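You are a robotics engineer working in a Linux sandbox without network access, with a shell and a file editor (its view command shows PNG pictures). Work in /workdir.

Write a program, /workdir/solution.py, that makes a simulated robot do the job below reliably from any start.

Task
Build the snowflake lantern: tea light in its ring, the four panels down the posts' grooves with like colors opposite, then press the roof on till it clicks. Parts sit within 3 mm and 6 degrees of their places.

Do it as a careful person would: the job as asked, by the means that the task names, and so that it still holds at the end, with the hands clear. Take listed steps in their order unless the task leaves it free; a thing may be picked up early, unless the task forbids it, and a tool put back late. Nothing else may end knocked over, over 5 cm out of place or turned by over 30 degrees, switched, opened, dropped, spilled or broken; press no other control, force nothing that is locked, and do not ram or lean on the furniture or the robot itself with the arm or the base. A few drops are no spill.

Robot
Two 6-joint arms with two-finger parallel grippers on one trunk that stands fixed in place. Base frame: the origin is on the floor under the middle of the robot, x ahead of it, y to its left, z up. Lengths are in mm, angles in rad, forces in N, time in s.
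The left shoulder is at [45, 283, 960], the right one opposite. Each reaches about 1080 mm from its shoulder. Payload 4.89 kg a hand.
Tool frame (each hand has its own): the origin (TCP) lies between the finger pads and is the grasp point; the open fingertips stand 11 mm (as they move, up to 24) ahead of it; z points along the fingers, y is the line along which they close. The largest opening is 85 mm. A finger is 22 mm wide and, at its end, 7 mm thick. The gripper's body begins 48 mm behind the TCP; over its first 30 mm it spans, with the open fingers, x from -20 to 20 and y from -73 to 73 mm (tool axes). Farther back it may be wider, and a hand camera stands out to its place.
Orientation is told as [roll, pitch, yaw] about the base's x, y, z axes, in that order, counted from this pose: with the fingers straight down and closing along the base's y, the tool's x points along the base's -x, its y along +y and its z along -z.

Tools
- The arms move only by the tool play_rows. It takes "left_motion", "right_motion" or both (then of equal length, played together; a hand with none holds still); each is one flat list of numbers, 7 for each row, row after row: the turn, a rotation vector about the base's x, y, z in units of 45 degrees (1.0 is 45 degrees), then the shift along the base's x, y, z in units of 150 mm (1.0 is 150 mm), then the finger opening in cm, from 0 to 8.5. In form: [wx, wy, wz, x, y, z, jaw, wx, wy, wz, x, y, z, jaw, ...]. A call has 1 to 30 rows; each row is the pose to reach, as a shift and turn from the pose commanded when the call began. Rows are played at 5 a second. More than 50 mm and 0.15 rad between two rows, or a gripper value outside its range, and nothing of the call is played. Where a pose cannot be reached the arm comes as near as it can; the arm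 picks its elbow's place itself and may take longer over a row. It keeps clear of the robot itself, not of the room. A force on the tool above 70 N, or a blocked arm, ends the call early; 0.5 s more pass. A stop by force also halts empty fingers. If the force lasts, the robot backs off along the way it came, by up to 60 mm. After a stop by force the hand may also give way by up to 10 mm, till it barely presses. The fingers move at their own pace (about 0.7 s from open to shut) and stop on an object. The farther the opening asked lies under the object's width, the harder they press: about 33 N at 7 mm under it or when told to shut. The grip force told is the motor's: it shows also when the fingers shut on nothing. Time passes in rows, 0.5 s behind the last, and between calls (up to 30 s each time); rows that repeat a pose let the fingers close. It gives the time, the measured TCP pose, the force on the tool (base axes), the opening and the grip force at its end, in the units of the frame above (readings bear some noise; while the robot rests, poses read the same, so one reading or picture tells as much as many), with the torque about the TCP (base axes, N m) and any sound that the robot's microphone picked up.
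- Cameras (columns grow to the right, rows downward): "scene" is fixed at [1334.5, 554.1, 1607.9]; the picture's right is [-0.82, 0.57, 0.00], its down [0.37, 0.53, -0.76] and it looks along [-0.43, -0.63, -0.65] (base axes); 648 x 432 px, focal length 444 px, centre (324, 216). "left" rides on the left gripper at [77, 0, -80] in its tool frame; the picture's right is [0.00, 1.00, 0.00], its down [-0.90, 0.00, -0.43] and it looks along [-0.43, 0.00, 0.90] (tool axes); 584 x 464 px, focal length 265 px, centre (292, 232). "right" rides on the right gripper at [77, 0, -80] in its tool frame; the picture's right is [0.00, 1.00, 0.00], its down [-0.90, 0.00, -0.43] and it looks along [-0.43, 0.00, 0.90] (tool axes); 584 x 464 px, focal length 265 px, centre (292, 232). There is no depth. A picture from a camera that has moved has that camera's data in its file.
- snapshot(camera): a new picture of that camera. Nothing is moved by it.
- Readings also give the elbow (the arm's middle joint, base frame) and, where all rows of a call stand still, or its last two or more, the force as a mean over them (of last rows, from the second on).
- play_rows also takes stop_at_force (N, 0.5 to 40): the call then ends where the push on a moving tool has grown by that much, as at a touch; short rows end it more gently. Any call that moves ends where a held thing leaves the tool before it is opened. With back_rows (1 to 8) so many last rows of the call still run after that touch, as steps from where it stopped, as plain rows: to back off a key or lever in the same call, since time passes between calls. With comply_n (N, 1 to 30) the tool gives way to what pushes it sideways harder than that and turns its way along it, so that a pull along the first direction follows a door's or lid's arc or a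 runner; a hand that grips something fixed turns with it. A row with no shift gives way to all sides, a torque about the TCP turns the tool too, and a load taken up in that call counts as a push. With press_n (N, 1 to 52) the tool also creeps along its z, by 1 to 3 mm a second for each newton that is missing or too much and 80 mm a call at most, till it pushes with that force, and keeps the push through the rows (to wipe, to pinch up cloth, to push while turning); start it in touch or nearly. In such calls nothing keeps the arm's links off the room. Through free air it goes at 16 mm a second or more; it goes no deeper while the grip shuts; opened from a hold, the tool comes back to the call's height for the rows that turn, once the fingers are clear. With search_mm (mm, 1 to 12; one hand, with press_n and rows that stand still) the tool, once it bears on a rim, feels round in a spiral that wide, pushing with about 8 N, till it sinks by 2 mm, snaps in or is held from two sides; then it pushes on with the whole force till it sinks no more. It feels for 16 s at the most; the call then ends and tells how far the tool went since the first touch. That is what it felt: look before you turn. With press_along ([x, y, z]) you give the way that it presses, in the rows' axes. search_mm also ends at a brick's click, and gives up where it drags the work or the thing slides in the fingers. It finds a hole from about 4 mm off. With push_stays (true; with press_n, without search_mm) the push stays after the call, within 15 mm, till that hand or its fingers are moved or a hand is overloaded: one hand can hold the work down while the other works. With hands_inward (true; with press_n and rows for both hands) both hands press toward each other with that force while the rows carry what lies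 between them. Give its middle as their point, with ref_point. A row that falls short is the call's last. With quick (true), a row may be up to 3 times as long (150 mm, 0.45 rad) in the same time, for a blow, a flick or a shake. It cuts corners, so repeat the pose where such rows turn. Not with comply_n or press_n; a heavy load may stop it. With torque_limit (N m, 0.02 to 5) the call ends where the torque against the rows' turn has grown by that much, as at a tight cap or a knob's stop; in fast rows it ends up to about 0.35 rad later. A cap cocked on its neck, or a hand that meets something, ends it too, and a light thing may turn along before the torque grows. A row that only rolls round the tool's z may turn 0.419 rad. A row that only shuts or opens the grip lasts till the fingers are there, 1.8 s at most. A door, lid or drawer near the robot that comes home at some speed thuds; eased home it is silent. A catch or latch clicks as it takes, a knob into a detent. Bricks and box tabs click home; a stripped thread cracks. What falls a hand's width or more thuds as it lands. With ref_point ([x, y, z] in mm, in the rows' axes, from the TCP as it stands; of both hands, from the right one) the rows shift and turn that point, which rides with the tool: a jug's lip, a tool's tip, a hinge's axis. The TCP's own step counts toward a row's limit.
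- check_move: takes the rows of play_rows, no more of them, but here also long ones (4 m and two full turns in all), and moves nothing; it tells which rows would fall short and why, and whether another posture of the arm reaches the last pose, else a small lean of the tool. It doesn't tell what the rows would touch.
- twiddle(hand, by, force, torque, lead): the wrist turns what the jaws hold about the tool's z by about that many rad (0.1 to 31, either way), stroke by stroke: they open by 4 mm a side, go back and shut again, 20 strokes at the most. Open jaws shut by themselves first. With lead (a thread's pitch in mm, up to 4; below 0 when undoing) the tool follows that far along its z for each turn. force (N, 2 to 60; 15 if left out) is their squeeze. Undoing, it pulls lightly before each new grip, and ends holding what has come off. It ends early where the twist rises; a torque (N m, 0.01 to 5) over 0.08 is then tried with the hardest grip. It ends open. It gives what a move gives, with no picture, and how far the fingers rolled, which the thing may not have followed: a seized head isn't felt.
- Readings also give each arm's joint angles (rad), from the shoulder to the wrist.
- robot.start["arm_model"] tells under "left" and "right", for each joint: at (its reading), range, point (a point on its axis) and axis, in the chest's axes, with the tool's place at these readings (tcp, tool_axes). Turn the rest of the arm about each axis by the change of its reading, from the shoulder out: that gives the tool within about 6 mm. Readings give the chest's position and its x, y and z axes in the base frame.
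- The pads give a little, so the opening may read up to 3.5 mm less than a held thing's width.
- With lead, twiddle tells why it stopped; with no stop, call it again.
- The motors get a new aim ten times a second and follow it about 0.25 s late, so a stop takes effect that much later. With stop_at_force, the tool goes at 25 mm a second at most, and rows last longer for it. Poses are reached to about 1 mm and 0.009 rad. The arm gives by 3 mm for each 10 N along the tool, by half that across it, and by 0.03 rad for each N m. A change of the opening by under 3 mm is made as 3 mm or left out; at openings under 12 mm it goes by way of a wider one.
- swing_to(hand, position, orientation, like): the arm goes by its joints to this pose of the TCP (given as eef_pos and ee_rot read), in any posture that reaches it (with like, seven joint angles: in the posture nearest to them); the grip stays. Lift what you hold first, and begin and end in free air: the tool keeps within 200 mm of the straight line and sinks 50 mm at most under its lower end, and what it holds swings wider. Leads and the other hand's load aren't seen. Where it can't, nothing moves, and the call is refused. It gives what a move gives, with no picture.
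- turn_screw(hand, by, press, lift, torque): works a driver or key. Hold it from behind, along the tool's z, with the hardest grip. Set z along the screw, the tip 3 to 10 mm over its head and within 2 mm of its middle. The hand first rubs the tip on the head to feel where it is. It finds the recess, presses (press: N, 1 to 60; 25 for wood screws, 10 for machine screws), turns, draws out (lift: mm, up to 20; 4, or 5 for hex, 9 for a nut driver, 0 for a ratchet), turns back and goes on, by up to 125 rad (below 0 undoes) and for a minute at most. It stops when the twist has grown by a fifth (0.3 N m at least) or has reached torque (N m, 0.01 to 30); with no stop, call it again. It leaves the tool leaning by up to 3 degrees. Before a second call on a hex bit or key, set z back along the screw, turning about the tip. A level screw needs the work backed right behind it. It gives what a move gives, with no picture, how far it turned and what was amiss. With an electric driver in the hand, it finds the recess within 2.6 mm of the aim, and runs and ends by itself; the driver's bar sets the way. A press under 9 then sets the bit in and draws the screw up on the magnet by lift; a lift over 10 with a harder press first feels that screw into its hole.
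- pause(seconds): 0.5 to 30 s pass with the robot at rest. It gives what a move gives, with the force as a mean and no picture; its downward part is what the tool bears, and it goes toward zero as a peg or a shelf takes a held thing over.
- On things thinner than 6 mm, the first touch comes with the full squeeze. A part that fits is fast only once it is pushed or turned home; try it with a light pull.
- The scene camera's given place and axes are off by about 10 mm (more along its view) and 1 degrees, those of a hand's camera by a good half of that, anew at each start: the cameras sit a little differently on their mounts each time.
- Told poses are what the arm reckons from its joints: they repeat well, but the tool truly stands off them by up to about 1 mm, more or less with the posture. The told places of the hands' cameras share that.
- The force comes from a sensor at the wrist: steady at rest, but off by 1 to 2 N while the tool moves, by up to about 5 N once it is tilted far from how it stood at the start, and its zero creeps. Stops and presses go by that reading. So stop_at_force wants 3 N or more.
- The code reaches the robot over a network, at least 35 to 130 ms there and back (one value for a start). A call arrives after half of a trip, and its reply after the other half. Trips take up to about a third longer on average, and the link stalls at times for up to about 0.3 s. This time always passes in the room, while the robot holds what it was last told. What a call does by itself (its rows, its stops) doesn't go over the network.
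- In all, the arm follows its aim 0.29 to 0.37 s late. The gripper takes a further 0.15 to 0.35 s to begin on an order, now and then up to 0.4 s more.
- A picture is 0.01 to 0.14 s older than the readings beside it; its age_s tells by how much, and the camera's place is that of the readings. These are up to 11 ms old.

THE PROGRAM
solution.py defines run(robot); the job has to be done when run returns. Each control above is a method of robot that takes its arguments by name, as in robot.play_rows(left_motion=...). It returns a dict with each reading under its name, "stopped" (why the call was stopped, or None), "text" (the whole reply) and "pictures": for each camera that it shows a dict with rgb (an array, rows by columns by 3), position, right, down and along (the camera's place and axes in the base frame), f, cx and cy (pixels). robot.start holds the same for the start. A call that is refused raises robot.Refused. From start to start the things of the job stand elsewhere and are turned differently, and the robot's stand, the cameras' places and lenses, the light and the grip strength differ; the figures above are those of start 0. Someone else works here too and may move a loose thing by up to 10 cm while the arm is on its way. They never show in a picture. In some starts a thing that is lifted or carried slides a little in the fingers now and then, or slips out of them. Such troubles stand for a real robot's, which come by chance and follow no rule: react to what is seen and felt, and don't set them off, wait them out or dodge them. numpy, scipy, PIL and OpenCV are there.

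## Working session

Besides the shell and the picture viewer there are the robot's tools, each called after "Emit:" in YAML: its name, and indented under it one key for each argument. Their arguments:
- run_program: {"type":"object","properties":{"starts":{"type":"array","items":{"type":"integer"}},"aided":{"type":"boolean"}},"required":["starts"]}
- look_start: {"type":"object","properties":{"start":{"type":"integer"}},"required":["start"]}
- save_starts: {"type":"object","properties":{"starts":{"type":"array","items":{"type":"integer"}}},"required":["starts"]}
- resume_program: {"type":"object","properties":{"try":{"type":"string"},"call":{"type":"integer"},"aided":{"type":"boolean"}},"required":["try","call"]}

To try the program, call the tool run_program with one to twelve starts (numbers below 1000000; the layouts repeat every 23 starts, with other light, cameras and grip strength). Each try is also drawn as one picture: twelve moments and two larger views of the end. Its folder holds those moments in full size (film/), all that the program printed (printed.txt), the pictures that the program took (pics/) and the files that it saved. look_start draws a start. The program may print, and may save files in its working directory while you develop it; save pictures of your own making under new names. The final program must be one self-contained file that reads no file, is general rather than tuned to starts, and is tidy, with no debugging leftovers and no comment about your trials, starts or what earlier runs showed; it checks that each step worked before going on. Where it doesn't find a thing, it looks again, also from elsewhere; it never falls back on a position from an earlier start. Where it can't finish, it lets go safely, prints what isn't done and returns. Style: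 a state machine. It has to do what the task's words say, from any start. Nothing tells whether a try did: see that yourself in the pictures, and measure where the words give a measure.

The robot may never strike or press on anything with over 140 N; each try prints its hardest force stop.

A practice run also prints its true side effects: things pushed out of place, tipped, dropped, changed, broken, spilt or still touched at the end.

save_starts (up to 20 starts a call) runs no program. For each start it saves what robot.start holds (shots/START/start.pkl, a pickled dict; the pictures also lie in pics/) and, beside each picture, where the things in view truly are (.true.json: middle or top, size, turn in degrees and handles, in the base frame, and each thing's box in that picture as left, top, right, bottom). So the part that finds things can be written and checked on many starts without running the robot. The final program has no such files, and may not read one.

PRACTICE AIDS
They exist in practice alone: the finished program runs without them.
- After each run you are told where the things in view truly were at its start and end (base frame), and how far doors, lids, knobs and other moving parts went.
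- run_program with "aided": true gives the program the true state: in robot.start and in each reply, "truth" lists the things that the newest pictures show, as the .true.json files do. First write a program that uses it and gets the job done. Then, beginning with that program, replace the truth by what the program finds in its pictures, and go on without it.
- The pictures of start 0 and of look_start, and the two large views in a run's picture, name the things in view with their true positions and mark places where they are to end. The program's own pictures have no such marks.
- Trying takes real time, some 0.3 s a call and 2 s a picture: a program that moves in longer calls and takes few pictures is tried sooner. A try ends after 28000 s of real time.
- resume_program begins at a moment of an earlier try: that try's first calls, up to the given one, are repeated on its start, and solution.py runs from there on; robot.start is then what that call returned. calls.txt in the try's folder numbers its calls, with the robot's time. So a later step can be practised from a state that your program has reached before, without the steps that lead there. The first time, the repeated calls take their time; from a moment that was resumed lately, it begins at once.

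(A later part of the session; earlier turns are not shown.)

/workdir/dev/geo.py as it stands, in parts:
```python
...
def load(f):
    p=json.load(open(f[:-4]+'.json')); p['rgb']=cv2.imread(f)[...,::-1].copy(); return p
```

```bash
cd /workdir && ls -la . src dev runs v | head -120 && cat src/a_geometry.py
```

```text
.:
total 64
drwxr-xr-x  9 agent agent  4096 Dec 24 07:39 .
drwxr-xr-x 22 root  root   4096 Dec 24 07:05 ..
drwxr-xr-x  2 agent agent  4096 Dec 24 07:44 dev
drwxr-xr-x  2 agent agent  4096 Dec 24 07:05 pics
drwxr-xr-x 26 agent agent  4096 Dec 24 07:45 runs
drwxr-xr-x 25 agent agent  4096 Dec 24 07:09 shots
-rw-r--r--  1 agent agent 27489 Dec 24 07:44 solution.py
drwxr-xr-x  2 agent agent  4096 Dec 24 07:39 src
drwxr-xr-x  3 agent agent  4096 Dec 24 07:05 start0
drwxr-xr-x  2 agent agent  4096 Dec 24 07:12 v

dev:
total 44
drwxr-xr-x 2 agent agent 4096 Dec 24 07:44 .
drwxr-xr-x 9 agent agent 4096 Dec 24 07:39 ..
-rw-r--r-- 1 agent agent 2310 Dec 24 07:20 base.py
-rw-r--r-- 1 agent agent 4569 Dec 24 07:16 basedims.py
-rw-r--r-- 1 agent agent  844 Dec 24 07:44 collect.py
-rw-r--r-- 1 agent agent 2026 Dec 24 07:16 geo.py
-rw-r--r-- 1 agent agent 1517 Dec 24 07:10 kin.py
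-rw-r--r-- 1 agent agent  739 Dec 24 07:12 mont.py
-rw-r--r-- 1 agent agent 1067 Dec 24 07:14 reach.py
-rw-r--r-- 1 agent agent 1016 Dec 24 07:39 rec.py

runs:
total 104
drwxr-xr-x 26 agent agent 4096 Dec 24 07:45 .
drwxr-xr-x  9 agent agent 4096 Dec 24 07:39 ..
drwxr-xr-x  3 agent agent 4096 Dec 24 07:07 002_start1
drwxr-xr-x  4 agent agent 4096 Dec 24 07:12 004_start17
drwxr-xr-x  4 agent agent 4096 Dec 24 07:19 005_start17
drwxr-xr-x  4 agent agent 4096 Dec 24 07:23 006_start17
drwxr-xr-x  4 agent agent 4096 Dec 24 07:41 007_start0
drwxr-xr-x  4 agent agent 4096 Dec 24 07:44 007_start1
drwxr-xr-x  4 agent agent 4096 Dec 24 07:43 007_start10
drwxr-xr-x  4 agent agent 4096 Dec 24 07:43 007_start11
drwxr-xr-x  4 agent agent 4096 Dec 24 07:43 007_start2
drwxr-xr-x  4 agent agent 4096 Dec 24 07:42 007_start3
drwxr-xr-x  4 agent agent 4096 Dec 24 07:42 007_start4
drwxr-xr-x  4 agent agent 4096 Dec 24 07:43 007_start5
drwxr-xr-x  4 agent agent 4096 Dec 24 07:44 007_start6
drwxr-xr-x  4 agent agent 4096 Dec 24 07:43 007_start7
drwxr-xr-x  4 agent agent 4096 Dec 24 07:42 007_start8
drwxr-xr-x  4 agent agent 4096 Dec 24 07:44 007_start9
drwxr-xr-x  4 agent agent 4096 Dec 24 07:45 008_start12
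drwxr-xr-x  4 agent agent 4096 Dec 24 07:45 008_start13
drwxr-xr-x  4 agent agent 4096 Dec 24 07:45 008_start14
drwxr-xr-x  4 agent agent 4096 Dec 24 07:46 008_start16
drwxr-xr-x  4 agent agent 4096 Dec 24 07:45 008_start17
drwxr-xr-x  4 agent agent 4096 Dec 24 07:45 008_start18
drwxr-xr-x  4 agent agent 4096 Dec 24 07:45 008_start21
drwxr-xr-x  4 agent agent 4096 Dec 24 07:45 008_start22

src:
total 40
drwxr-xr-x 2 agent agent  4096 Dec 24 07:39 .
drwxr-xr-x 9 agent agent  4096 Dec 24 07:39 ..
-rw-r--r-- 1 agent agent 11094 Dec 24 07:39 a_geometry.py
-rw-r--r-- 1 agent agent  9287 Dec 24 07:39 b_fit.py
-rw-r--r-- 1 agent agent  5248 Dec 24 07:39 d_arm.py

v:
total 16000
drwxr-xr-x 2 agent agent    4096 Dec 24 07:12 .
drwxr-xr-x 9 agent agent    4096 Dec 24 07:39 ..
-rw-r--r-- 1 agent agent 1781801 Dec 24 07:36 a.png
-rw-r--r-- 1 agent agent 2909116 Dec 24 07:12 b.png
-rw-r--r-- 1 agent agent 2924151 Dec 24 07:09 scenes0.png
-rw-r--r-- 1 agent agent 2884957 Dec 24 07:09 scenes1.png
-rw-r--r-- 1 agent agent 2886738 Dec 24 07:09 scenes2.png
-rw-r--r-- 1 agent agent 2973985 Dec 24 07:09 scenes3.png
"""Builds the snowflake lantern: tea light, four panels, roof.

Every part is known by its shape. Its pose comes from fitting the shape's
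edges to the pictures of the hand cameras. While one hand holds a part over its
place, the other hand looks on, so that part and lantern are measured together.
Lengths are in mm, angles in degrees, poses are 4 x 4 matrices.
"""
import itertools
from collections import namedtuple
from functools import cached_property, lru_cache

import cv2
import numpy as np
from numpy.linalg import inv, norm
from scipy.optimize import least_squares
from scipy.spatial import ConvexHull
from scipy.spatial.transform import Rotation

# ---------------------------------------------------------------- poses

X, Y, Z = np.eye(3)


def shift(*offset):
    matrix = np.eye(4)
    matrix[:3, 3] = np.ravel(offset)
    return matrix


def rotation(vector):
    """The turn by a rotation vector in degrees."""
    matrix = np.eye(4)
    matrix[:3, :3] = cv2.Rodrigues(np.radians(np.asarray(vector, float)))[0]
    return matrix


def twist(six):
    return shift(six[:3]) @ rotation(six[3:])


def untwist(pose):
    return np.r_[pose[:3, 3], Rotation.from_matrix(pose[:3, :3]).as_rotvec(degrees=True)]


def carry(pose, points):
    return np.asarray(points, float) @ pose[:3, :3].T + pose[:3, 3]


def placed(pose, position):
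    """The orientation of pose at another position."""
    return shift(position - pose[:3, 3]) @ pose


def unit(vector):
    return vector / np.maximum(norm(vector, axis=-1, keepdims=True), 1e-9)


def angle(a, b):
    return np.degrees(np.arctan2(norm(np.cross(a, b)), np.dot(a, b)))


def swing(a, b):
    """The shortest turn from direction a to direction b, as a rotation vector."""
    return unit(np.cross(a, b)) * angle(a, b)


def gap(a, b):
    """Distance and angle between two poses."""
    six = untwist(inv(a) @ b)
    return norm(six[:3]), norm(six[3:])


def heading(vector):
    return np.degrees(np.arctan2(vector[1], vector[0]))


def span(limit, step):
    count = int(limit / step)
    return np.arange(-count, count + 1) * float(step)


# ---------------------------------------------------------------- shapes

FINGERS_DOWN = rotation(180 * Y)


def box(x0, x1, y0, y1, z0, z1):
    return np.array(list(itertools.product((x0, x1), (y0, y1), (z0, z1))), float)


def circle(radius, z, count):
    turn = np.arange(count) * 2 * np.pi / count
    return np.c_[radius * np.cos(turn), radius * np.sin(turn), np.full(count, float(z))]


def cylinder(radius, z0, z1):
    return np.vstack([circle(radius, z0, 12), circle(radius, z1, 12)])


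def square(half, z):
    return np.array([(half, half, z), (-half, half, z), (-half, -half, z), (half, -half, z)], float)


def line(a, b, count):
    """Samples of a straight edge: rows of point and direction."""
    a, b = np.asarray(a, float), np.asarray(b, float)
    share = ((np.arange(count) + 0.5) / count - 0.5) * max(0.2, 1 - 2 / norm(b - a)) + 0.5
    return np.c_[a + share[:, None] * (b - a), np.tile(unit(b - a), (count, 1))]


def outline(corners, count):
    return np.vstack([line(a, b, count) for a, b in zip(corners, np.roll(corners, -1, 0))])


def rim(radius, z, count):
    points = circle(radius, z, count)
    return np.c_[points, unit(np.cross(Z, points))]


class Shape:
    """Convex solids, the edges that pictures show of them, and round flanks."""

    def __init__(self, solids, edges=(), flanks=()):
        self.solids = solids
        self.edges = np.vstack([np.empty((0, 6)), *edges])
        self.flanks = flanks
        faces = [np.unique(ConvexHull(solid).equations.round(5), axis=0) for solid in solids]
        self.planes = np.vstack(faces)
        self.firsts = np.cumsum([0] + [len(face) for face in faces[:-1]])
        self.corners = np.vstack(solids)

    def features(self, eye):
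        """The edge samples for a camera at eye, and whether they are bright stripes."""
        samples = [self.edges]
        for (r0, z0), (r1, z1), count in self.flanks:
            slope = (r1 - r0) / (z1 - z0)
            cosine = (r0 + slope * (eye[2] - z0)) / max(norm(eye[:2]), 1e-6)
            for side in (1, -1) if abs(cosine) < 0.95 else ():
                turn = np.arctan2(eye[1], eye[0]) + side * np.arccos(cosine)
                out = np.array([np.cos(turn), np.sin(turn), 0])
                samples.append(line(r0 * out + z0 * Z, r1 * out + z1 * Z, count))
        return np.vstack(samples), False

    def hides(self, points, eye, grow):
        """Which points are hidden from the eye by the solids, grown by so much."""
        depth = points @ self.planes[:, :3].T + self.planes[:, 3] - grow
        rate = (eye - points) @ self.planes[:, :3].T + 1e-12
        cross = -depth / rate
        enter = np.maximum.reduceat(np.where(rate < 0, cross, 0), self.firsts, axis=1)
        leave = np.minimum.reduceat(np.where(rate > 0, cross, 1), self.firsts, axis=1)
        return (np.maximum(enter, 0) < np.minimum(leave, 1)).any(1)

    def distance(self, points):
        """For each point, a lower bound of its distance from the solids."""
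        depth = points @ self.planes[:, :3].T + self.planes[:, 3]
        return np.maximum.reduceat(depth, self.firsts, axis=1).min(1)

    @cached_property
    def skin(self):
        """Points all over the surface, for clearance checks."""
        points = []
        for solid in self.solids:
            for a, b, c in solid[ConvexHull(solid).simplices]:
                count = int(max(norm(a - b), norm(b - c), norm(c - a)) / 4) + 1
                i, j = np.triu_indices(count + 1)
                points.append(a + np.outer(i, b - c) / count + np.outer(j, c - a) / count)
        points = np.vstack(points)
        keep = np.unique(np.floor(points / 6), axis=0, return_index=True)[1]
        return np.vstack([points[keep], self.corners])


# The lantern's frame has its origin under the middle of its base, on the board.
FLOOR, POST_TOP, POST_REACH = 9.0, 104.7, 107.0
GROOVE_LINE, RING_RADIUS, RING_TOP = 41.0, 19.05, 15.7
BOARD_HALF, BOARD_THICKNESS = np.array([95.0, 280.0]), 9.0
RACKS = [np.array([x, y, 0.0]) for y in (114, 222) for x in (-44, 44)]
RACK_TOP = 16.0
PANEL_HALF, PANEL_HEIGHT = 38.0, 94.0
LIGHT_RADIUS, LIGHT_BODY, LIGHT_HEIGHT = 18.0, 17.0, 35.0
ROOF_HALF, ROOF_SEAT, KNOB_RADIUS, KNOB_FOOT, KNOB_TOP = 56.0, 100.0, 8.0, 38.0, 57.0


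def base_shape():
    inner, outer, lip, cheek, deep = 35.1, 46.95, 39.6, 42.4, 38.5
    section = np.array([(inner, inner), (lip, inner), (lip, deep), (cheek, deep), (cheek, inner),
                        (outer, inner), (outer, outer), (inner, outer), (inner, cheek),
                        (deep, cheek), (deep, lip), (inner, lip)])
    solids = [box(-52, 52, -52, 52, 0, FLOOR)]
    edges = [outline(square(52, FLOOR), 20), rim(RING_RADIUS, RING_TOP, 32), rim(22.25, RING_TOP, 32)]
    for signs in itertools.product((1, -1), repeat=2):
        corners = section * signs
        for i, corner in enumerate(corners):
            edges.append(line([*corner, POST_TOP], [*corners[(i + 1) % 12], POST_TOP], 5 if i in (5, 6) else 1))
            if i in (0, 1, 4, 5, 6, 7, 8, 11):
                edges.append(line([*corner, FLOOR], [*corner, POST_TOP], 10))
        for part in ((inner, lip, inner, lip), (deep, outer, deep, outer),
                     (cheek, outer, inner, outer), (inner, outer, cheek, outer)):
            solids.append(box(*part, 0, POST_TOP) * [*signs, 1])
    return Shape(solids, edges)


def board_shape():
    (a, b), low = BOARD_HALF, -BOARD_THICKNESS
    racks = [box(-7, 7, -45, 45, 0, RACK_TOP) + rack for rack in RACKS]
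    return Shape([box(-a, a, -b, b, low, 0), box(-170, 900, -900, 900, low - 30, low), *racks])


def light_shape():
    flame = [(2.6, 18.0), (3.9, 23.0), (0.8, LIGHT_HEIGHT - 0.5)]
    return Shape([cylinder(LIGHT_RADIUS, 0, LIGHT_BODY), np.vstack([circle(*ring, 6) for ring in flame])],
                 [rim(LIGHT_RADIUS, LIGHT_BODY, 48), rim(LIGHT_RADIUS, 0, 40)],
                 [((LIGHT_RADIUS, 0), (LIGHT_RADIUS, LIGHT_BODY), 5), ((3.7, 25.0), flame[2], 5)])


def roof_shape():
    eave, peak = square(ROOF_HALF, 8.0), square(7.0, KNOB_FOOT)
    return Shape([np.vstack([square(ROOF_HALF, 5.0), eave, peak]), box(-50, 50, -50, 50, 0, 5.5),
                  cylinder(KNOB_RADIUS, KNOB_FOOT - 1, KNOB_TOP)],
                 [outline(eave, 20), outline(square(50, 0), 10), *[line(a, b, 8) for a, b in zip(eave, peak)]],
                 [((KNOB_RADIUS, KNOB_FOOT), (KNOB_RADIUS, KNOB_TOP - 2), 6)])


class PanelShape(Shape):
    """A sheet in the x-z plane, standing on its origin. Its rim shows a pale core."""

    RIM = np.array([(-PANEL_HALF, 0, 0), (PANEL_HALF, 0, 0),
                    (PANEL_HALF, 0, PANEL_HEIGHT), (-PANEL_HALF, 0, PANEL_HEIGHT)])

    def __init__(self):
        super().__init__([box(-PANEL_HALF, PANEL_HALF, -1, 1, 0, PANEL_HEIGHT)], [outline(self.RIM, 24)])

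    def features(self, eye):
        samples = self.edges.copy()
        sight = unit(eye - samples[:, :3])
        facing = (np.cross(samples[:, 3:], -Y) * sight).sum(1)
        if abs(unit(eye - PANEL_HEIGHT / 2 * Z)[1]) < 0.17:
            return samples[facing > 0.15], True
        samples[:, 1] = np.sign(eye[1]) * np.where(facing > 0, 0.4, 1.0)
        return samples, False


def fingertips(opening):
    """How far the fingertips stand ahead of the TCP."""
    return 24 - 13 * (opening / 85) ** 2


@lru_cache(maxsize=None)
def hand_shape(opening, with_camera=True):
    tip, pad = fingertips(opening), opening / 2
    finger = [box(-11, 11, pad, pad + 7, tip - 38, tip), box(-10, 10, pad + 6, pad + 14, tip - 42, tip - 6),
              np.vstack([box(-14, 14, pad, pad + 16, tip - 40, tip - 37),
                         box(-15, 15, pad, pad + 34, tip - 52, tip - 46),
                         box(-20, 20, 3, 66 + 0.08 * opening, -82, -66)])]
    solids = finger + [solid * [1, -1, 1] for solid in finger]
    solids += [box(-20, 20, -42, 42, -105, -48), cylinder(43, -290, -100), box(-57, -30, -19, 19, -128, -82)]
    return Shape(solids + [box(35, 100, -16, 16, -125, -80)] * with_camera)


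BASE, BOARD, LIGHT, ROOF, PANEL = base_shape(), board_shape(), light_shape(), roof_shape(), PanelShape()


class Body:
    """A shape at a pose."""

    def __init__(self, shape, pose):
        self.shape, self.pose = shape, pose

    def hides(self, points, eye, grow):
        local = inv(self.pose)
        return self.shape.hides(carry(local, points), carry(local, eye), grow)

    def distance(self, points):
        return self.shape.distance(carry(inv(self.pose), points))


def clearance(shape, pose, obstacles, enough=15.0):
    """How near the shape at this pose comes to the obstacles, up to enough."""
    points = carry(pose, shape.skin)
    least = enough
    for body in obstacles:
        local, corners = carry(inv(body.pose), points), body.shape.corners
        near = local[((local > corners.min(0) - least) & (local < corners.max(0) + least)).all(1)]
        if len(near):
            least = min(least, body.shape.distance(near).min())
    return least
```

```bash
cd /workdir && cat src/b_fit.py src/d_arm.py dev/rec.py dev/collect.py
```

```text
# ---------------------------------------------------------------- fitting shapes to pictures

Fit = namedtuple("Fit", "support count")


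class View:
    """A picture, its camera's pose, and the hands that stand in its way."""

    def __init__(self, picture, mount=np.eye(4), hands=()):
        axes = np.array([picture["right"], picture["down"], picture["along"]], float).T
        self.told = shift(picture["position"])
        self.told[:3, :3] = Rotation.from_matrix(axes).as_matrix()
        self.pose = self.told @ mount
        self.focal = picture["f"]
        self.centre = np.array([picture["cx"], picture["cy"]]) - 0.5
        rgb = np.asarray(picture["rgb"], np.float32)
        self.rgb = rgb * np.float32(170 / max(np.percentile(rgb, 90), 20))
        self.size = np.array(rgb.shape[1::-1])
        self.hands = hands

    @property
    def eye(self):
        return self.pose[:3, 3]

    def project(self, points):
        local = (points - self.eye) @ self.pose[:3, :3]
        return local[..., :2] / np.maximum(local[..., 2:], 1e-3) * self.focal + self.centre

    def ray(self, pixel):
        return unit(self.pose[:3, :3] @ np.r_[(np.asarray(pixel) - self.centre) / self.focal, 1])

    def inside(self, pixels):
        return ((pixels > 4) & (pixels < self.size - 5)).all(-1)

    def sees(self, points, scene, body=None):
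        """Which points lie in the picture and are not hidden."""
        seen = self.inside(self.project(points))
        blockers = [(hand, 1.5) for hand in self.hands]
        blockers += [(other, -0.3 if other is body or other.shape is BOARD else 0.5) for other in scene]
        for blocker, grow in blockers:
            if seen.any():
                seen[seen] = ~blocker.hides(points[seen], self.eye, grow)
        return seen

    def read(self, image, pixels):
        """An image of this view's size at whole pixels."""
        at = np.clip(np.rint(pixels), 0, self.size - 1).astype(int)
        return image[at[..., 1], at[..., 0]]

    def features(self, body, scene):
        """The body's edge samples in sight: points, pixels, normals in the picture, stripe or not."""
        samples, stripe = body.shape.features(carry(inv(body.pose), self.eye))
        points, along = carry(body.pose, samples[:, :3]), samples[:, 3:] @ body.pose[:3, :3].T
        seen = self.sees(points, [body] + [other for other in scene if other is not body], body)
        seen &= norm(np.cross(unit(points - self.eye), along), axis=1) > 0.12
        points, pixels = points[seen], self.project(points[seen])
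        along = unit(self.project(points + 0.1 * along[seen]) - pixels)
        return points, pixels, along[:, ::-1] * [-1, 1], stripe

    @cached_property
    def contrast(self):
        """How clear an edge is at each pixel, for eight directions of its normal."""
        smooth = cv2.GaussianBlur(self.rgb, (0, 0), 1.0)
        dx, dy = cv2.Sobel(smooth, -1, 1, 0) / 8, cv2.Sobel(smooth, -1, 0, 1) / 8
        across = np.dstack([norm(dx * np.cos(turn) + dy * np.sin(turn), axis=2)
                            for turn in np.arange(8, dtype=np.float32) * np.float32(np.pi / 8)])
        clear = np.maximum(across - np.roll(across, 4, axis=2), 0)
        return clear / (clear + 10)

    @cached_property
    def tint(self):
        """Redness against green, yellowness against blue, and brightness, all as logarithms."""
        red, green, blue = np.log(cv2.GaussianBlur(self.rgb, (0, 0), 0.8) + 8).transpose(2, 0, 1)
        return np.dstack([red - green, green - blue, green])

    def find_edges(self, pixels, normals, reach, stripe):
        """How far along each normal the picture's edge or stripe lies, and how clear it is."""
        steps = span(reach + 2, 0.5)
        profile = 0
        for aside in (-1, 0, 1):
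            at = (pixels + aside * normals[:, ::-1] * [-1, 1])[:, None] + steps[:, None] * normals[:, None]
            profile += cv2.remap(self.rgb, at.astype(np.float32), None, cv2.INTER_CUBIC,
                                 borderMode=cv2.BORDER_REPLICATE) / 3
        if stripe:
            pale = profile.min(2)
            signal = np.maximum(pale[:, 3:-3] - (pale[:, :-6] + pale[:, 6:]) / 2, 0)
            signal *= pale[:, 3:-3] > np.maximum(pale[:, :-6], pale[:, 6:]) - 0.5 * signal
            steps = steps[3:-3]
        else:
            signal = norm(profile[:, 2:] - profile[:, :-2], axis=2)
            steps = steps[1:-1]
        middle = signal[:, 1:-1]
        peaks = (middle >= signal[:, :-2]) & (middle > signal[:, 2:]) & (middle > 7)
        merit = peaks * np.sqrt(middle) * np.exp(-0.5 * (steps[1:-1] / reach) ** 2)
        rows, best = np.arange(len(pixels)), merit.argmax(1) + 1
        before, peak, after = (signal[rows, best + k] for k in (-1, 0, 1))
        offset = steps[best] + 0.25 * (before - after) / np.minimum(before - 2 * peak + after, -1e-6)
        return offset, peak * (merit.max(1) > 0)

    def agreement(self, body, scene):
        """The share of the body's edge samples that the picture confirms, and their number."""
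        _, pixels, normals, stripe = self.features(body, scene)
        if not len(pixels):
            return Fit(0.0, 0)
        offset, strength = self.find_edges(pixels, normals, 1.5, stripe)
        return Fit(float(np.mean((np.abs(offset) < 0.8) & (strength > 0))), len(pixels))


def agreement(body, views, scene):
    fits = [view.agreement(body, scene) for view in views]
    count = sum(fit.count for fit in fits)
    return Fit(sum(fit.support * fit.count for fit in fits) / max(count, 1), count)


def edge_scores(body, views, scene, moves):
    """For each small move of the body in the room, how well its edges then lie on the pictures'."""
    total, count = np.zeros(len(moves)), 0
    for view in views:
        points, _, normals, _ = view.features(body, scene)
        every = max(1, len(points) // 150)
        points, normals = points[::every], normals[::every]
        direction = np.rint(np.arctan2(normals[:, 1], normals[:, 0]) * 8 / np.pi).astype(int) % 8
        pixels = view.project(points @ moves[:, :3, :3].transpose(0, 2, 1) + moves[:, None, :3, 3])
        at = np.clip(np.rint(pixels), 0, view.size - 1).astype(int)
        total += (view.contrast[at[..., 1], at[..., 0], direction] * view.inside(pixels)).sum(1)
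        count += len(points)
    return total / max(count, 1)


def search(body, views, scene, *ranges, pivot=(0, 0, 0)):
    """Moves the body to the best of a grid of shifts and turns (six ranges) in its own frame."""
    frame = body.pose @ shift(pivot)
    grid = np.array(list(itertools.product(*ranges)), float)
    moves = np.tile(np.eye(4), (len(grid), 1, 1))
    moves[:, :3, :3] = Rotation.from_rotvec(grid[:, 3:], degrees=True).as_matrix()
    moves[:, :3, 3] = grid[:, :3]
    moves = frame @ moves @ inv(frame)
    scores = np.concatenate([edge_scores(body, views, scene, moves[i:i + 4000])
                             for i in range(0, len(moves), 4000)])
    body.pose = moves[scores.argmax()] @ body.pose
    return scores.max()


def adjust(bodies, views, scene, doubts, reaches=(4, 3, 2.5, 2, 1.5, 1.5)):
    """Fits poses to the edges of the bodies in the views.

    doubts names the bodies and views that may move, each with six standard
    deviations in its own frame. Returns the covariance of them all.
    """
    free = list(doubts)
    starts = [thing.pose for thing in free]
    prior = np.diag(np.concatenate([np.asarray(doubts[thing], float) ** -2 for thing in free]))
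    normal = prior
    for reach in reaches:
        rows, misses, weights = [np.empty((0, len(prior)))], [[]], [[]]
        for view, body in itertools.product(views, bodies):
            points, pixels, normals, stripe = view.features(body, scene)
            if not len(points):
                continue
            offset, strength = view.find_edges(pixels, normals, reach, stripe)
            local = (points - view.eye) @ view.pose[:3, :3]
            slope = np.c_[normals, -(normals * local[:, :2]).sum(1) / local[:, 2]] * view.focal / local[:, 2:]
            slope = slope @ view.pose[:3, :3].T
            row = np.zeros((len(points), len(prior)))
            for thing, sign in ((body, 1), (view, -1)):
                if thing in doubts:
                    axes, i = thing.pose[:3, :3], 6 * free.index(thing)
                    lever = np.radians(np.cross(points - thing.pose[:3, 3], slope))
                    row[:, i:i + 6] = sign * np.c_[slope @ axes, lever @ axes]
            rows.append(row)
            misses.append(offset)
            weights.append(strength / (strength + 15))
        rows, misses, weights = np.vstack(rows), np.concatenate(misses), np.concatenate(weights)
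        drift = np.concatenate([untwist(inv(start) @ thing.pose) for start, thing in zip(starts, free)])
        step = np.zeros(len(prior))
        for _ in range(5):
            weighted = rows.T * weights / (1 + ((misses - rows @ step) / (0.3 * reach)) ** 2) / 0.6 ** 2
            normal = weighted @ rows + prior
            step = np.linalg.solve(normal, weighted @ misses - prior @ drift)
        for i, thing in enumerate(free):
            thing.pose = thing.pose @ twist(step[6 * i:6 * i + 6])
    return inv(normal)


def doubt(mm, degrees):
    return [mm] * 3 + [degrees] * 3


# ---------------------------------------------------------------- arms

CAMERA = np.array([77.0, 0.0, -80.0])
CLEAR_SIGHT = unit(np.array([-0.22, 0.0, 1.0]))


def tool_pose(position, yaw, lean):
    """Fingers down and turned by yaw, then leaned so that they point away from the camera's side."""
    return shift(position) @ rotation(yaw * Z) @ rotation(-lean * Y) @ FINGERS_DOWN


def looking_at(target, yaw, lean, distance):
    """The tool pose whose camera has the target in the part of its picture that the fingers leave free."""
    return tool_pose(target, yaw, lean) @ shift(-CAMERA - distance * CLEAR_SIGHT)


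def between(a, b, share):
    """A pose on the way from a to b. The wrist never winds through the backward direction."""
    parts = []
    for pose in (a, b):
        tilt = swing(-Z, pose[:3, 2])
        parts.append(np.r_[pose[:3, 3], tilt, heading(-(rotation(-tilt) @ pose)[:3, 0])])
    mix = parts[0] + share * (parts[1] - parts[0])
    return shift(mix[:3]) @ rotation(mix[3:6]) @ rotation(mix[6] * Z) @ FINGERS_DOWN


def way(a, b, step=40.0):
    """The poses from a to b, at most one row apart."""
    halves = [between(a, b, k / 8) for k in range(9)]
    turn = max(gap(p, q)[1] for p, q in zip(halves, halves[1:])) * 8
    count = int(max(gap(a, b)[0] / step, turn / 7.5)) + 1
    return [between(a, b, k / count) for k in range(1, count + 1)]


class Reach:
    """What an arm can reach with its elbow up, from the robot's arm model."""

    def __init__(self, model, chest):
        points, axes = np.array(model["point"]) + chest, np.array(model["axis"])
        self.foot = points[0]
        self.offset = (points[5] - points[0]) @ axes[1]
        self.hand = (np.array(model["tcp"]) + chest - points[5]) @ model["tool_axes"][2]
        self.wrist = abs((points[6] - points[5]) @ axes[5])
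        self.length = sum(norm(np.cross(points[j] - points[i], axes[1])) for i, j in ((1, 3), (3, 4)))

    def spare(self, pose):
        """The length that the arm has to spare at this pose; below 0 it is out of reach."""
        centre = pose[:3, 3] - self.hand * pose[:3, 2] - self.foot
        if norm(centre[:2]) < 250:
            return -100.0
        bearing = np.arctan2(centre[1], centre[0]) - np.arcsin(self.offset / norm(centre[:2]))
        across = np.array([-np.sin(bearing), np.cos(bearing), 0])
        out = np.cross(pose[:3, 2], across)
        if norm(out) < 0.45 or angle(unit(out), -pose[:3, 0]) > 150:
            return -100.0
        return self.length - norm(np.cross(centre - self.wrist * unit(out), across))


class Arm:
    """One arm with its hand and camera. Moves start from the measured pose."""

    def __init__(self, rig, name, side):
        self.rig, self.name, self.side = rig, name, side
        self.reach = Reach(rig.robot.start["arm_model"][name], np.array(rig.reading["chest position"]))
        self.mount = np.eye(4)
        self.jaw = 85.0
        self.home = tool_pose(self.reach.foot + [420, -60 * side, 170], 0, 0)

    @property
    def pose(self):
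        turn = Rotation.from_euler("xyz", self.rig.reading[self.name + "_ee_rot"]).as_rotvec(degrees=True)
        return shift(self.rig.reading[self.name + "_eef_pos"]) @ rotation(turn) @ FINGERS_DOWN

    @property
    def opening(self):
        return self.rig.reading[self.name + "_grip_width"]

    @property
    def force(self):
        return np.array(self.rig.reading[self.name + "_force"])

    def hand(self, with_camera=True):
        return Body(hand_shape(round(self.opening), with_camera), self.pose)

    def rows(self, poses):
        """The poses as rows that start from where the tool is."""
        start, rows = self.pose, []
        for pose in poses:
            turn = untwist(pose @ inv(start))[3:]
            rows += [*(turn / 45), *((pose[:3, 3] - start[:3, 3]) / 150), self.jaw / 10]
        return [float(value) for value in rows]

    def play(self, poses, **options):
        """Plays the poses and tells why they ended early, if they did."""
        for first in range(0, len(poses), 30):
            motion = {self.name + "_motion": self.rows(poses[first:first + 30])}
            self.rig.reading = self.rig.robot.play_rows(**motion, **options)
            if self.rig.reading["stopped"]:
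                return self.rig.reading["stopped"]
        return None

    def move(self, *goals, step=40.0, **options):
        poses, last = [], self.pose
        for goal in goals:
            poses += way(last, goal, step)
            last = goal
        return self.play(poses, **options)

    def slide(self, offset, step=40.0, **options):
        return self.move(shift(offset) @ self.pose, step=step, **options)

    def set_jaw(self, opening):
        self.jaw = opening
        self.play([self.pose])

    def look(self):
        picture = self.rig.robot.snapshot(camera=self.name)["pictures"][self.name]
        return View(picture, self.mount, [arm.hand(arm is not self) for arm in self.rig.arms])


class Rig:
    """The robot with its latest reading."""

    def __init__(self, robot):
        self.robot, self.reading = robot, robot.start
        self.arms = [Arm(self, "left", 1), Arm(self, "right", -1)]

    def other(self, arm):
        return self.arms[arm is self.arms[0]]



# ---- development recorder
import pickle as _pk
class _Rec:
    def __init__(s, robot):
        s._r=robot; s.start=robot.start; s.Refused=robot.Refused; s.log=[('start',{},robot.start)]
    def __getattr__(s,n):
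        f=getattr(s._r,n)
        def call(**kw):
            try: r=f(**kw)
            except s.Refused as e:
                s.log.append((n,kw,('refused',str(e)))); print('  REFUSED',n,e); raise
            s.log.append((n,kw,r))
            if r.get('stopped') or r.get('heard'): print('   [call %d t=%s] %s | %s'%(len(s.log)-1,r.get('t'),r.get('stopped'),r.get('heard')))
            return r
        return call
_run=run
def run(robot):
    rec=_Rec(robot)
    try: _run(rec)
    finally:
        log=[]
        for n,kw,r in rec.log:
            if isinstance(r,dict):
                r=dict(r); r['pictures']={c:{**p,'rgb':cv2.imencode('.png',np.asarray(p['rgb']))[1]} for c,p in (r.get('pictures') or {}).items()}
            log.append((n,kw,r))
        _pk.dump(log,open('log.pkl','wb'))

def run(robot):
    rig=Rig(robot)
    for arm in rig.arms:
        arm.move(tool_pose([680,170*arm.side,1130],0,15)); 
    for arm in rig.arms: arm.look()
    tr={t['name']:t for t in robot.snapshot(camera='scene')['truth']}
    ps=[t['centre'] for t in robot.start['truth'] if 'panel' in t['name'] and 'lantern' in t['name']]
    B=np.mean(ps,0)-[0,168,0]
    for arm in rig.arms: arm.move(arm.home)
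    for arm in rig.arms:
        c=[looking_at(B,yaw,lean,230) for yaw in span(90,15) for lean in range(0,51,10)]
        c=[p for p in c if arm.reach.spare(p)>12 and (p[1,3]-B[1])*arm.side>-80]
        ch=[tool_pose(B,0,15)]
        for k in range(3):
            ch.append(max(c,key=lambda p:min(gap(p,q)[1] for q in ch)))
        for p in sorted(ch[1:],key=lambda p:p[1,3]):
            arm.move(p); arm.look()
        arm.move(arm.home)
```

```bash
cd /workdir && ls runs/007_start0 runs/007_start0/pics && python3 - <<'E'
import pickle
log=pickle.load(open('runs/007_start0/log.pkl','rb'))
for i,(n,kw,r) in enumerate(log):
    print(i,n,{k:(v if not isinstance(v,list) else len(v)) for k,v in kw.items()}, list((r.get('pictures') or {}).keys()), r.get('t'))
import json
print(json.dumps(log[0][2]['truth'],indent=0)[:3000])
E
```

```text
runs/007_start0:
calls.txt
film
film.png
log.pkl
pics
printed.txt
solution.py

runs/007_start0/pics:
000_left.json
000_left.png
000_right.json
000_right.png
000_scene.json
000_scene.png
003_left.json
003_left.png
004_right.json
004_right.png
005_scene.json
005_scene.png
010_left.json
010_left.png
012_left.json
012_left.png
015_left.json
015_left.png
019_right.json
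019_right.png
021_right.json
021_right.png
024_right.json
024_right.png
0 start {} ['scene', 'right', 'left'] 0.0
1 play_rows {'left_motion': 35} [] 1.8
2 play_rows {'right_motion': 28} [] 3.3
3 snapshot {'camera': 'left'} ['left'] None
4 snapshot {'camera': 'right'} ['right'] None
5 snapshot {'camera': 'scene'} ['scene'] None
6 play_rows {'left_motion': 49} [] 5.6
7 play_rows {'right_motion': 49} [] 7.8
8 play_rows {'left_motion': 98} [] 11.4
9 snapshot {'camera': 'left'} ['left'] None
10 play_rows {'left_motion': 112} [] 15.5
11 snapshot {'camera': 'left'} ['left'] None
12 play_rows {'left_motion': 49} [] 17.7
13 snapshot {'camera': 'left'} ['left'] None
14 play_rows {'left_motion': 98} [] 21.3
15 play_rows {'right_motion': 98} [] 24.9
16 snapshot {'camera': 'right'} ['right'] None
17 play_rows {'right_motion': 49} [] 27.1
18 snapshot {'camera': 'right'} ['right'] None
19 play_rows {'right_motion': 112} [] 31.1
20 snapshot {'camera': 'right'} ['right'] None
21 play_rows {'right_motion': 98} [] 34.7
[
{
"name": "battery tea light",
"centre": [
728.0,
-29.0,
822.0
],
"size": [
36.0,
36.0,
35.0
],
"yaw": 88.0,
"tilt": 20,
"foot_top_z": [
799.0,
845.0
]
},
{
"name": "red lantern panel",
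"centre": [
794.0,
222.0,
856.0
],
"size": [
76.0,
2.0,
94.0
],
"yaw": -90.0,
"tilt": 2,
"foot_top_z": [
809.0,
903.0
]
},
{
"name": "green lantern panel",
"centre": [
882.0,
222.0,
856.0
],
"size": [
76.0,
2.0,
94.0
],
"yaw": -90.0,
"tilt": 2,
"foot_top_z": [
809.0,
903.0
]
},
{
"name": "red lantern panel",
"centre": [
882.0,
114.0,
856.0
],
"size": [
76.0,
2.0,
94.0
],
"yaw": -90.0,
"tilt": 2,
"foot_top_z": [
809.0,
903.0
]
},
{
"name": "green lantern panel",
"centre": [
794.0,
114.0,
856.0
],
"size": [
76.0,
2.0,
94.0
],
"yaw": -90.0,
"tilt": 2,
"foot_top_z": [
809.0,
903.0
]
},
{
"name": "lantern roof",
"centre": [
938.0,
-254.0,
836.0
],
"size": [
112.0,
112.0,
57.0
],
"yaw": -39.0,
"tilt": 3,
"foot_top_z": [
803.0,
868.0
]
},
{
"name": "lantern base",
"centre": [
838.0,
0.0,
862.0
],
"size": [
104.0,
104.0,
107.0
],
"yaw": -90.0,
"tilt": 0,
"foot_top_z": [
809.0,
916.0
]
}
]
```

```bash
cd /workdir && python3 dev/mont.py v/a.png 3 1 runs/007_start0/pics/{003_left,004_right,010_left,012_left,015_left,019_right,021_right,024_right}.png runs/007_start0/pics/005_scene.png; cat dev/mont.py
```

```text
import sys,cv2,numpy as np
out=sys.argv[1]; cols=int(sys.argv[2]); sc=float(sys.argv[3]); fs=sys.argv[4:]
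ims=[]
for f in fs:
    crop=None
    if ':' in f:
        f,c=f.split(':'); crop=[int(v) for v in c.split(',')]
    im=cv2.imread(f)
    if crop: im=im[crop[1]:crop[3],crop[0]:crop[2]]
    im=cv2.resize(im,None,fx=sc,fy=sc,interpolation=cv2.INTER_CUBIC if sc>=1 else cv2.INTER_AREA)
    cv2.putText(im,f.split('/')[-1],(3,14),0,0.45,(0,255,255),1)
    ims.append(im)
h=max(i.shape[0] for i in ims); w=max(i.shape[1] for i in ims)
ims=[cv2.copyMakeBorder(i,0,h-i.shape[0],0,w-i.shape[1],0) for i in ims]
while len(ims)%cols: ims.append(ims[0]*0)
cv2.imwrite(out,np.vstack([np.hstack(ims[i:i+cols]) for i in range(0,len(ims),cols)]))
```

View /workdir/v/a.png

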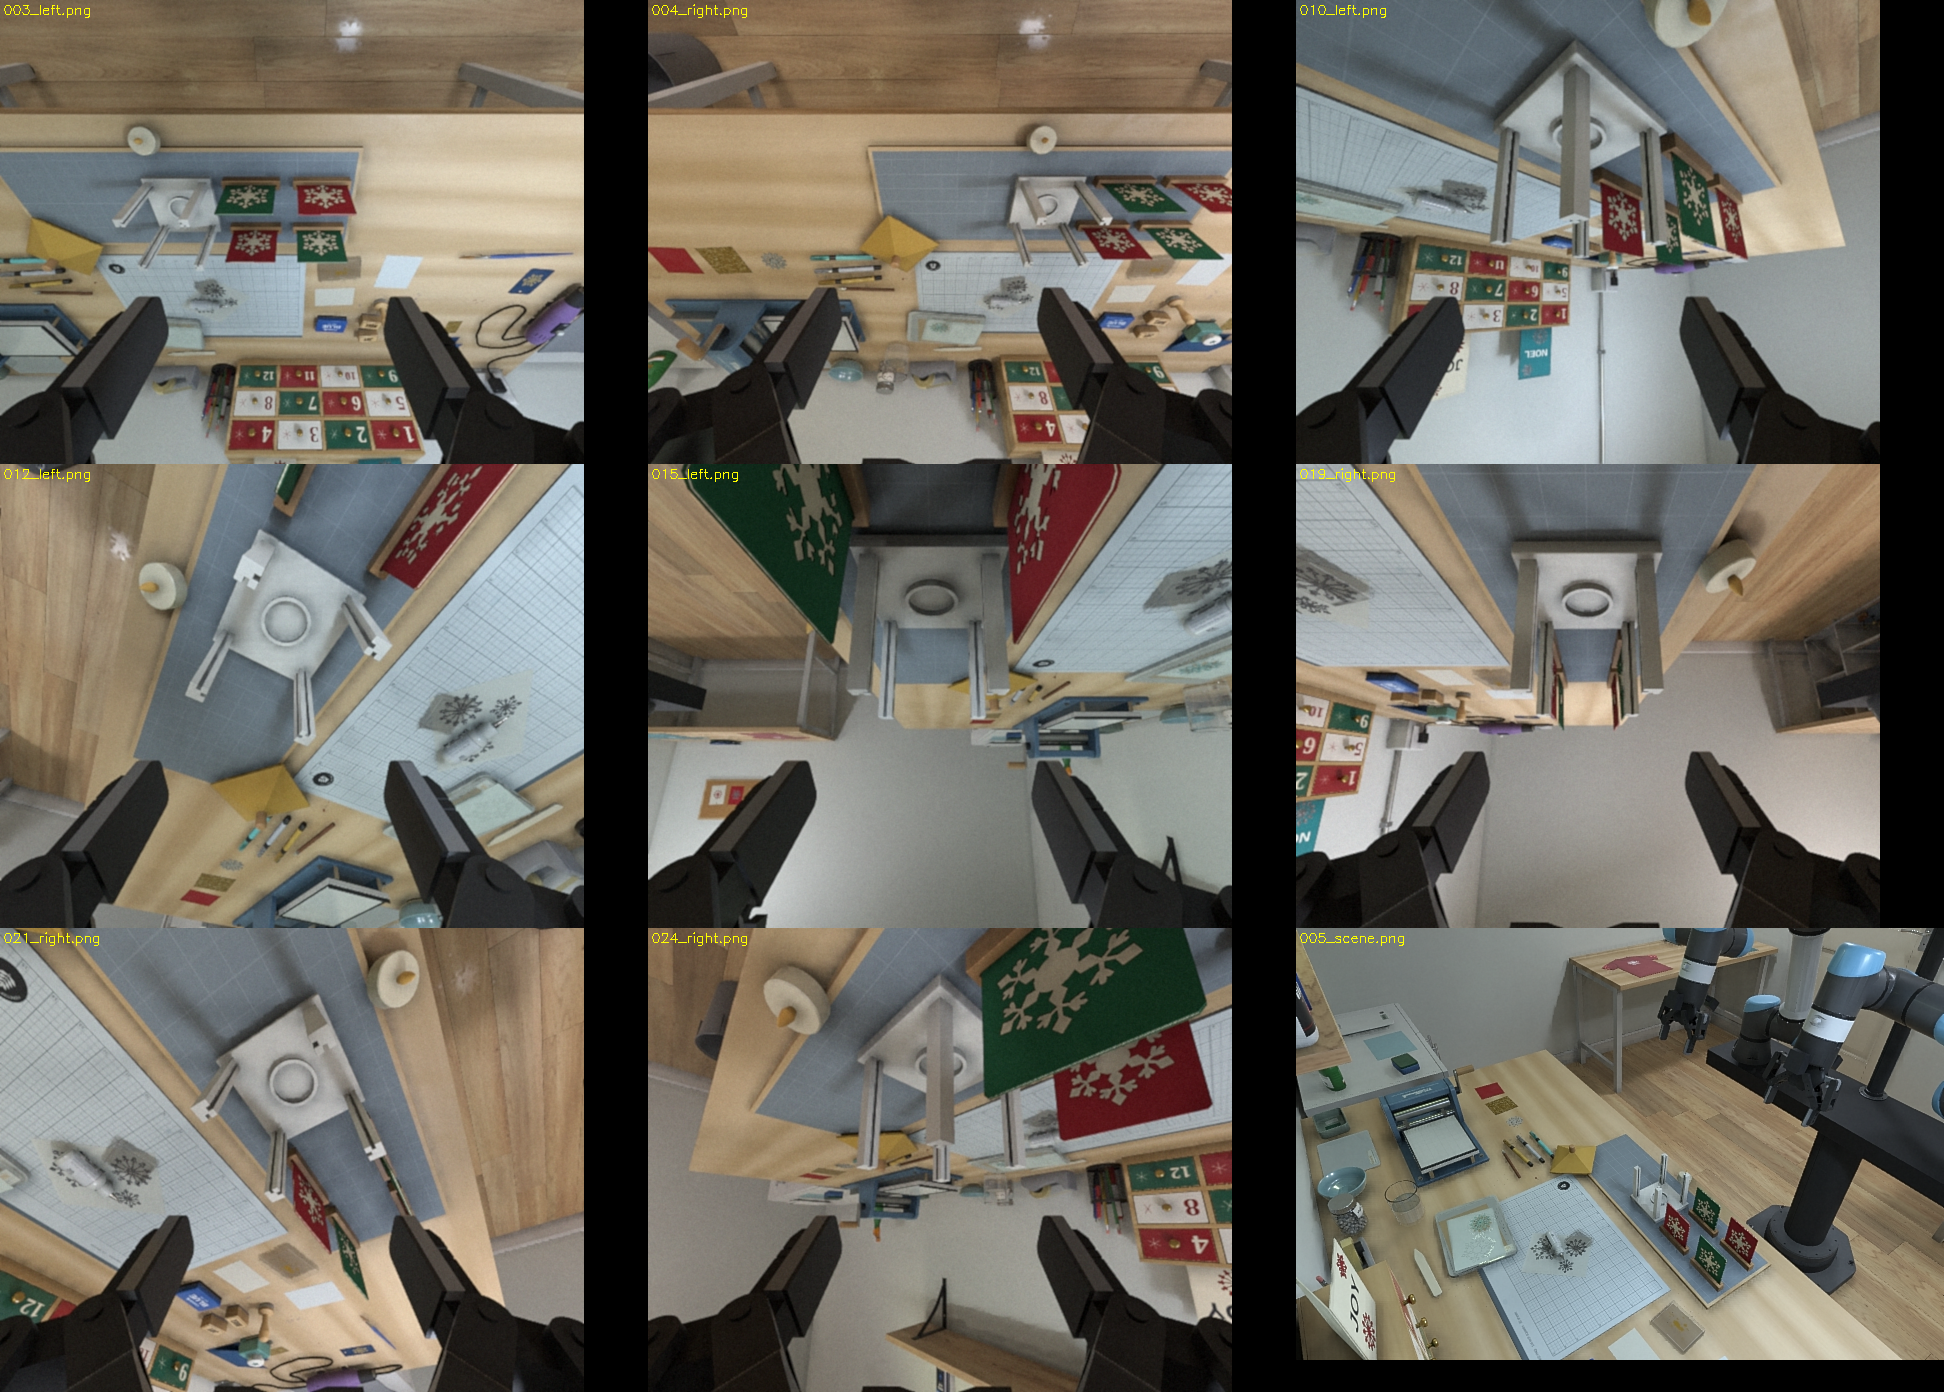

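```bash
cd /workdir && python3 dev/mont.py v/a.png 4 0.85 $(for d in runs/007_start{1,2,3,4,5,6,7,8,9,10,11} runs/008_*; do echo $d/pics/004_right.png:0,60,584,360; done)
```

```text
[ WARN:0@0.090] global loadsave.cpp:275 findDecoder imread_('runs/008_start13/pics/004_right.png'): can't open/read file: check file path/integrity
Traceback (most recent call last):
  File "/workdir/dev/mont.py", line 9, in <module>
    if crop: im=im[crop[1]:crop[3],crop[0]:crop[2]]
                ~~^^^^^^^^^^^^^^^^^^^^^^^^^^^^^^^^^
TypeError: 'NoneType' object is not subscriptable
```

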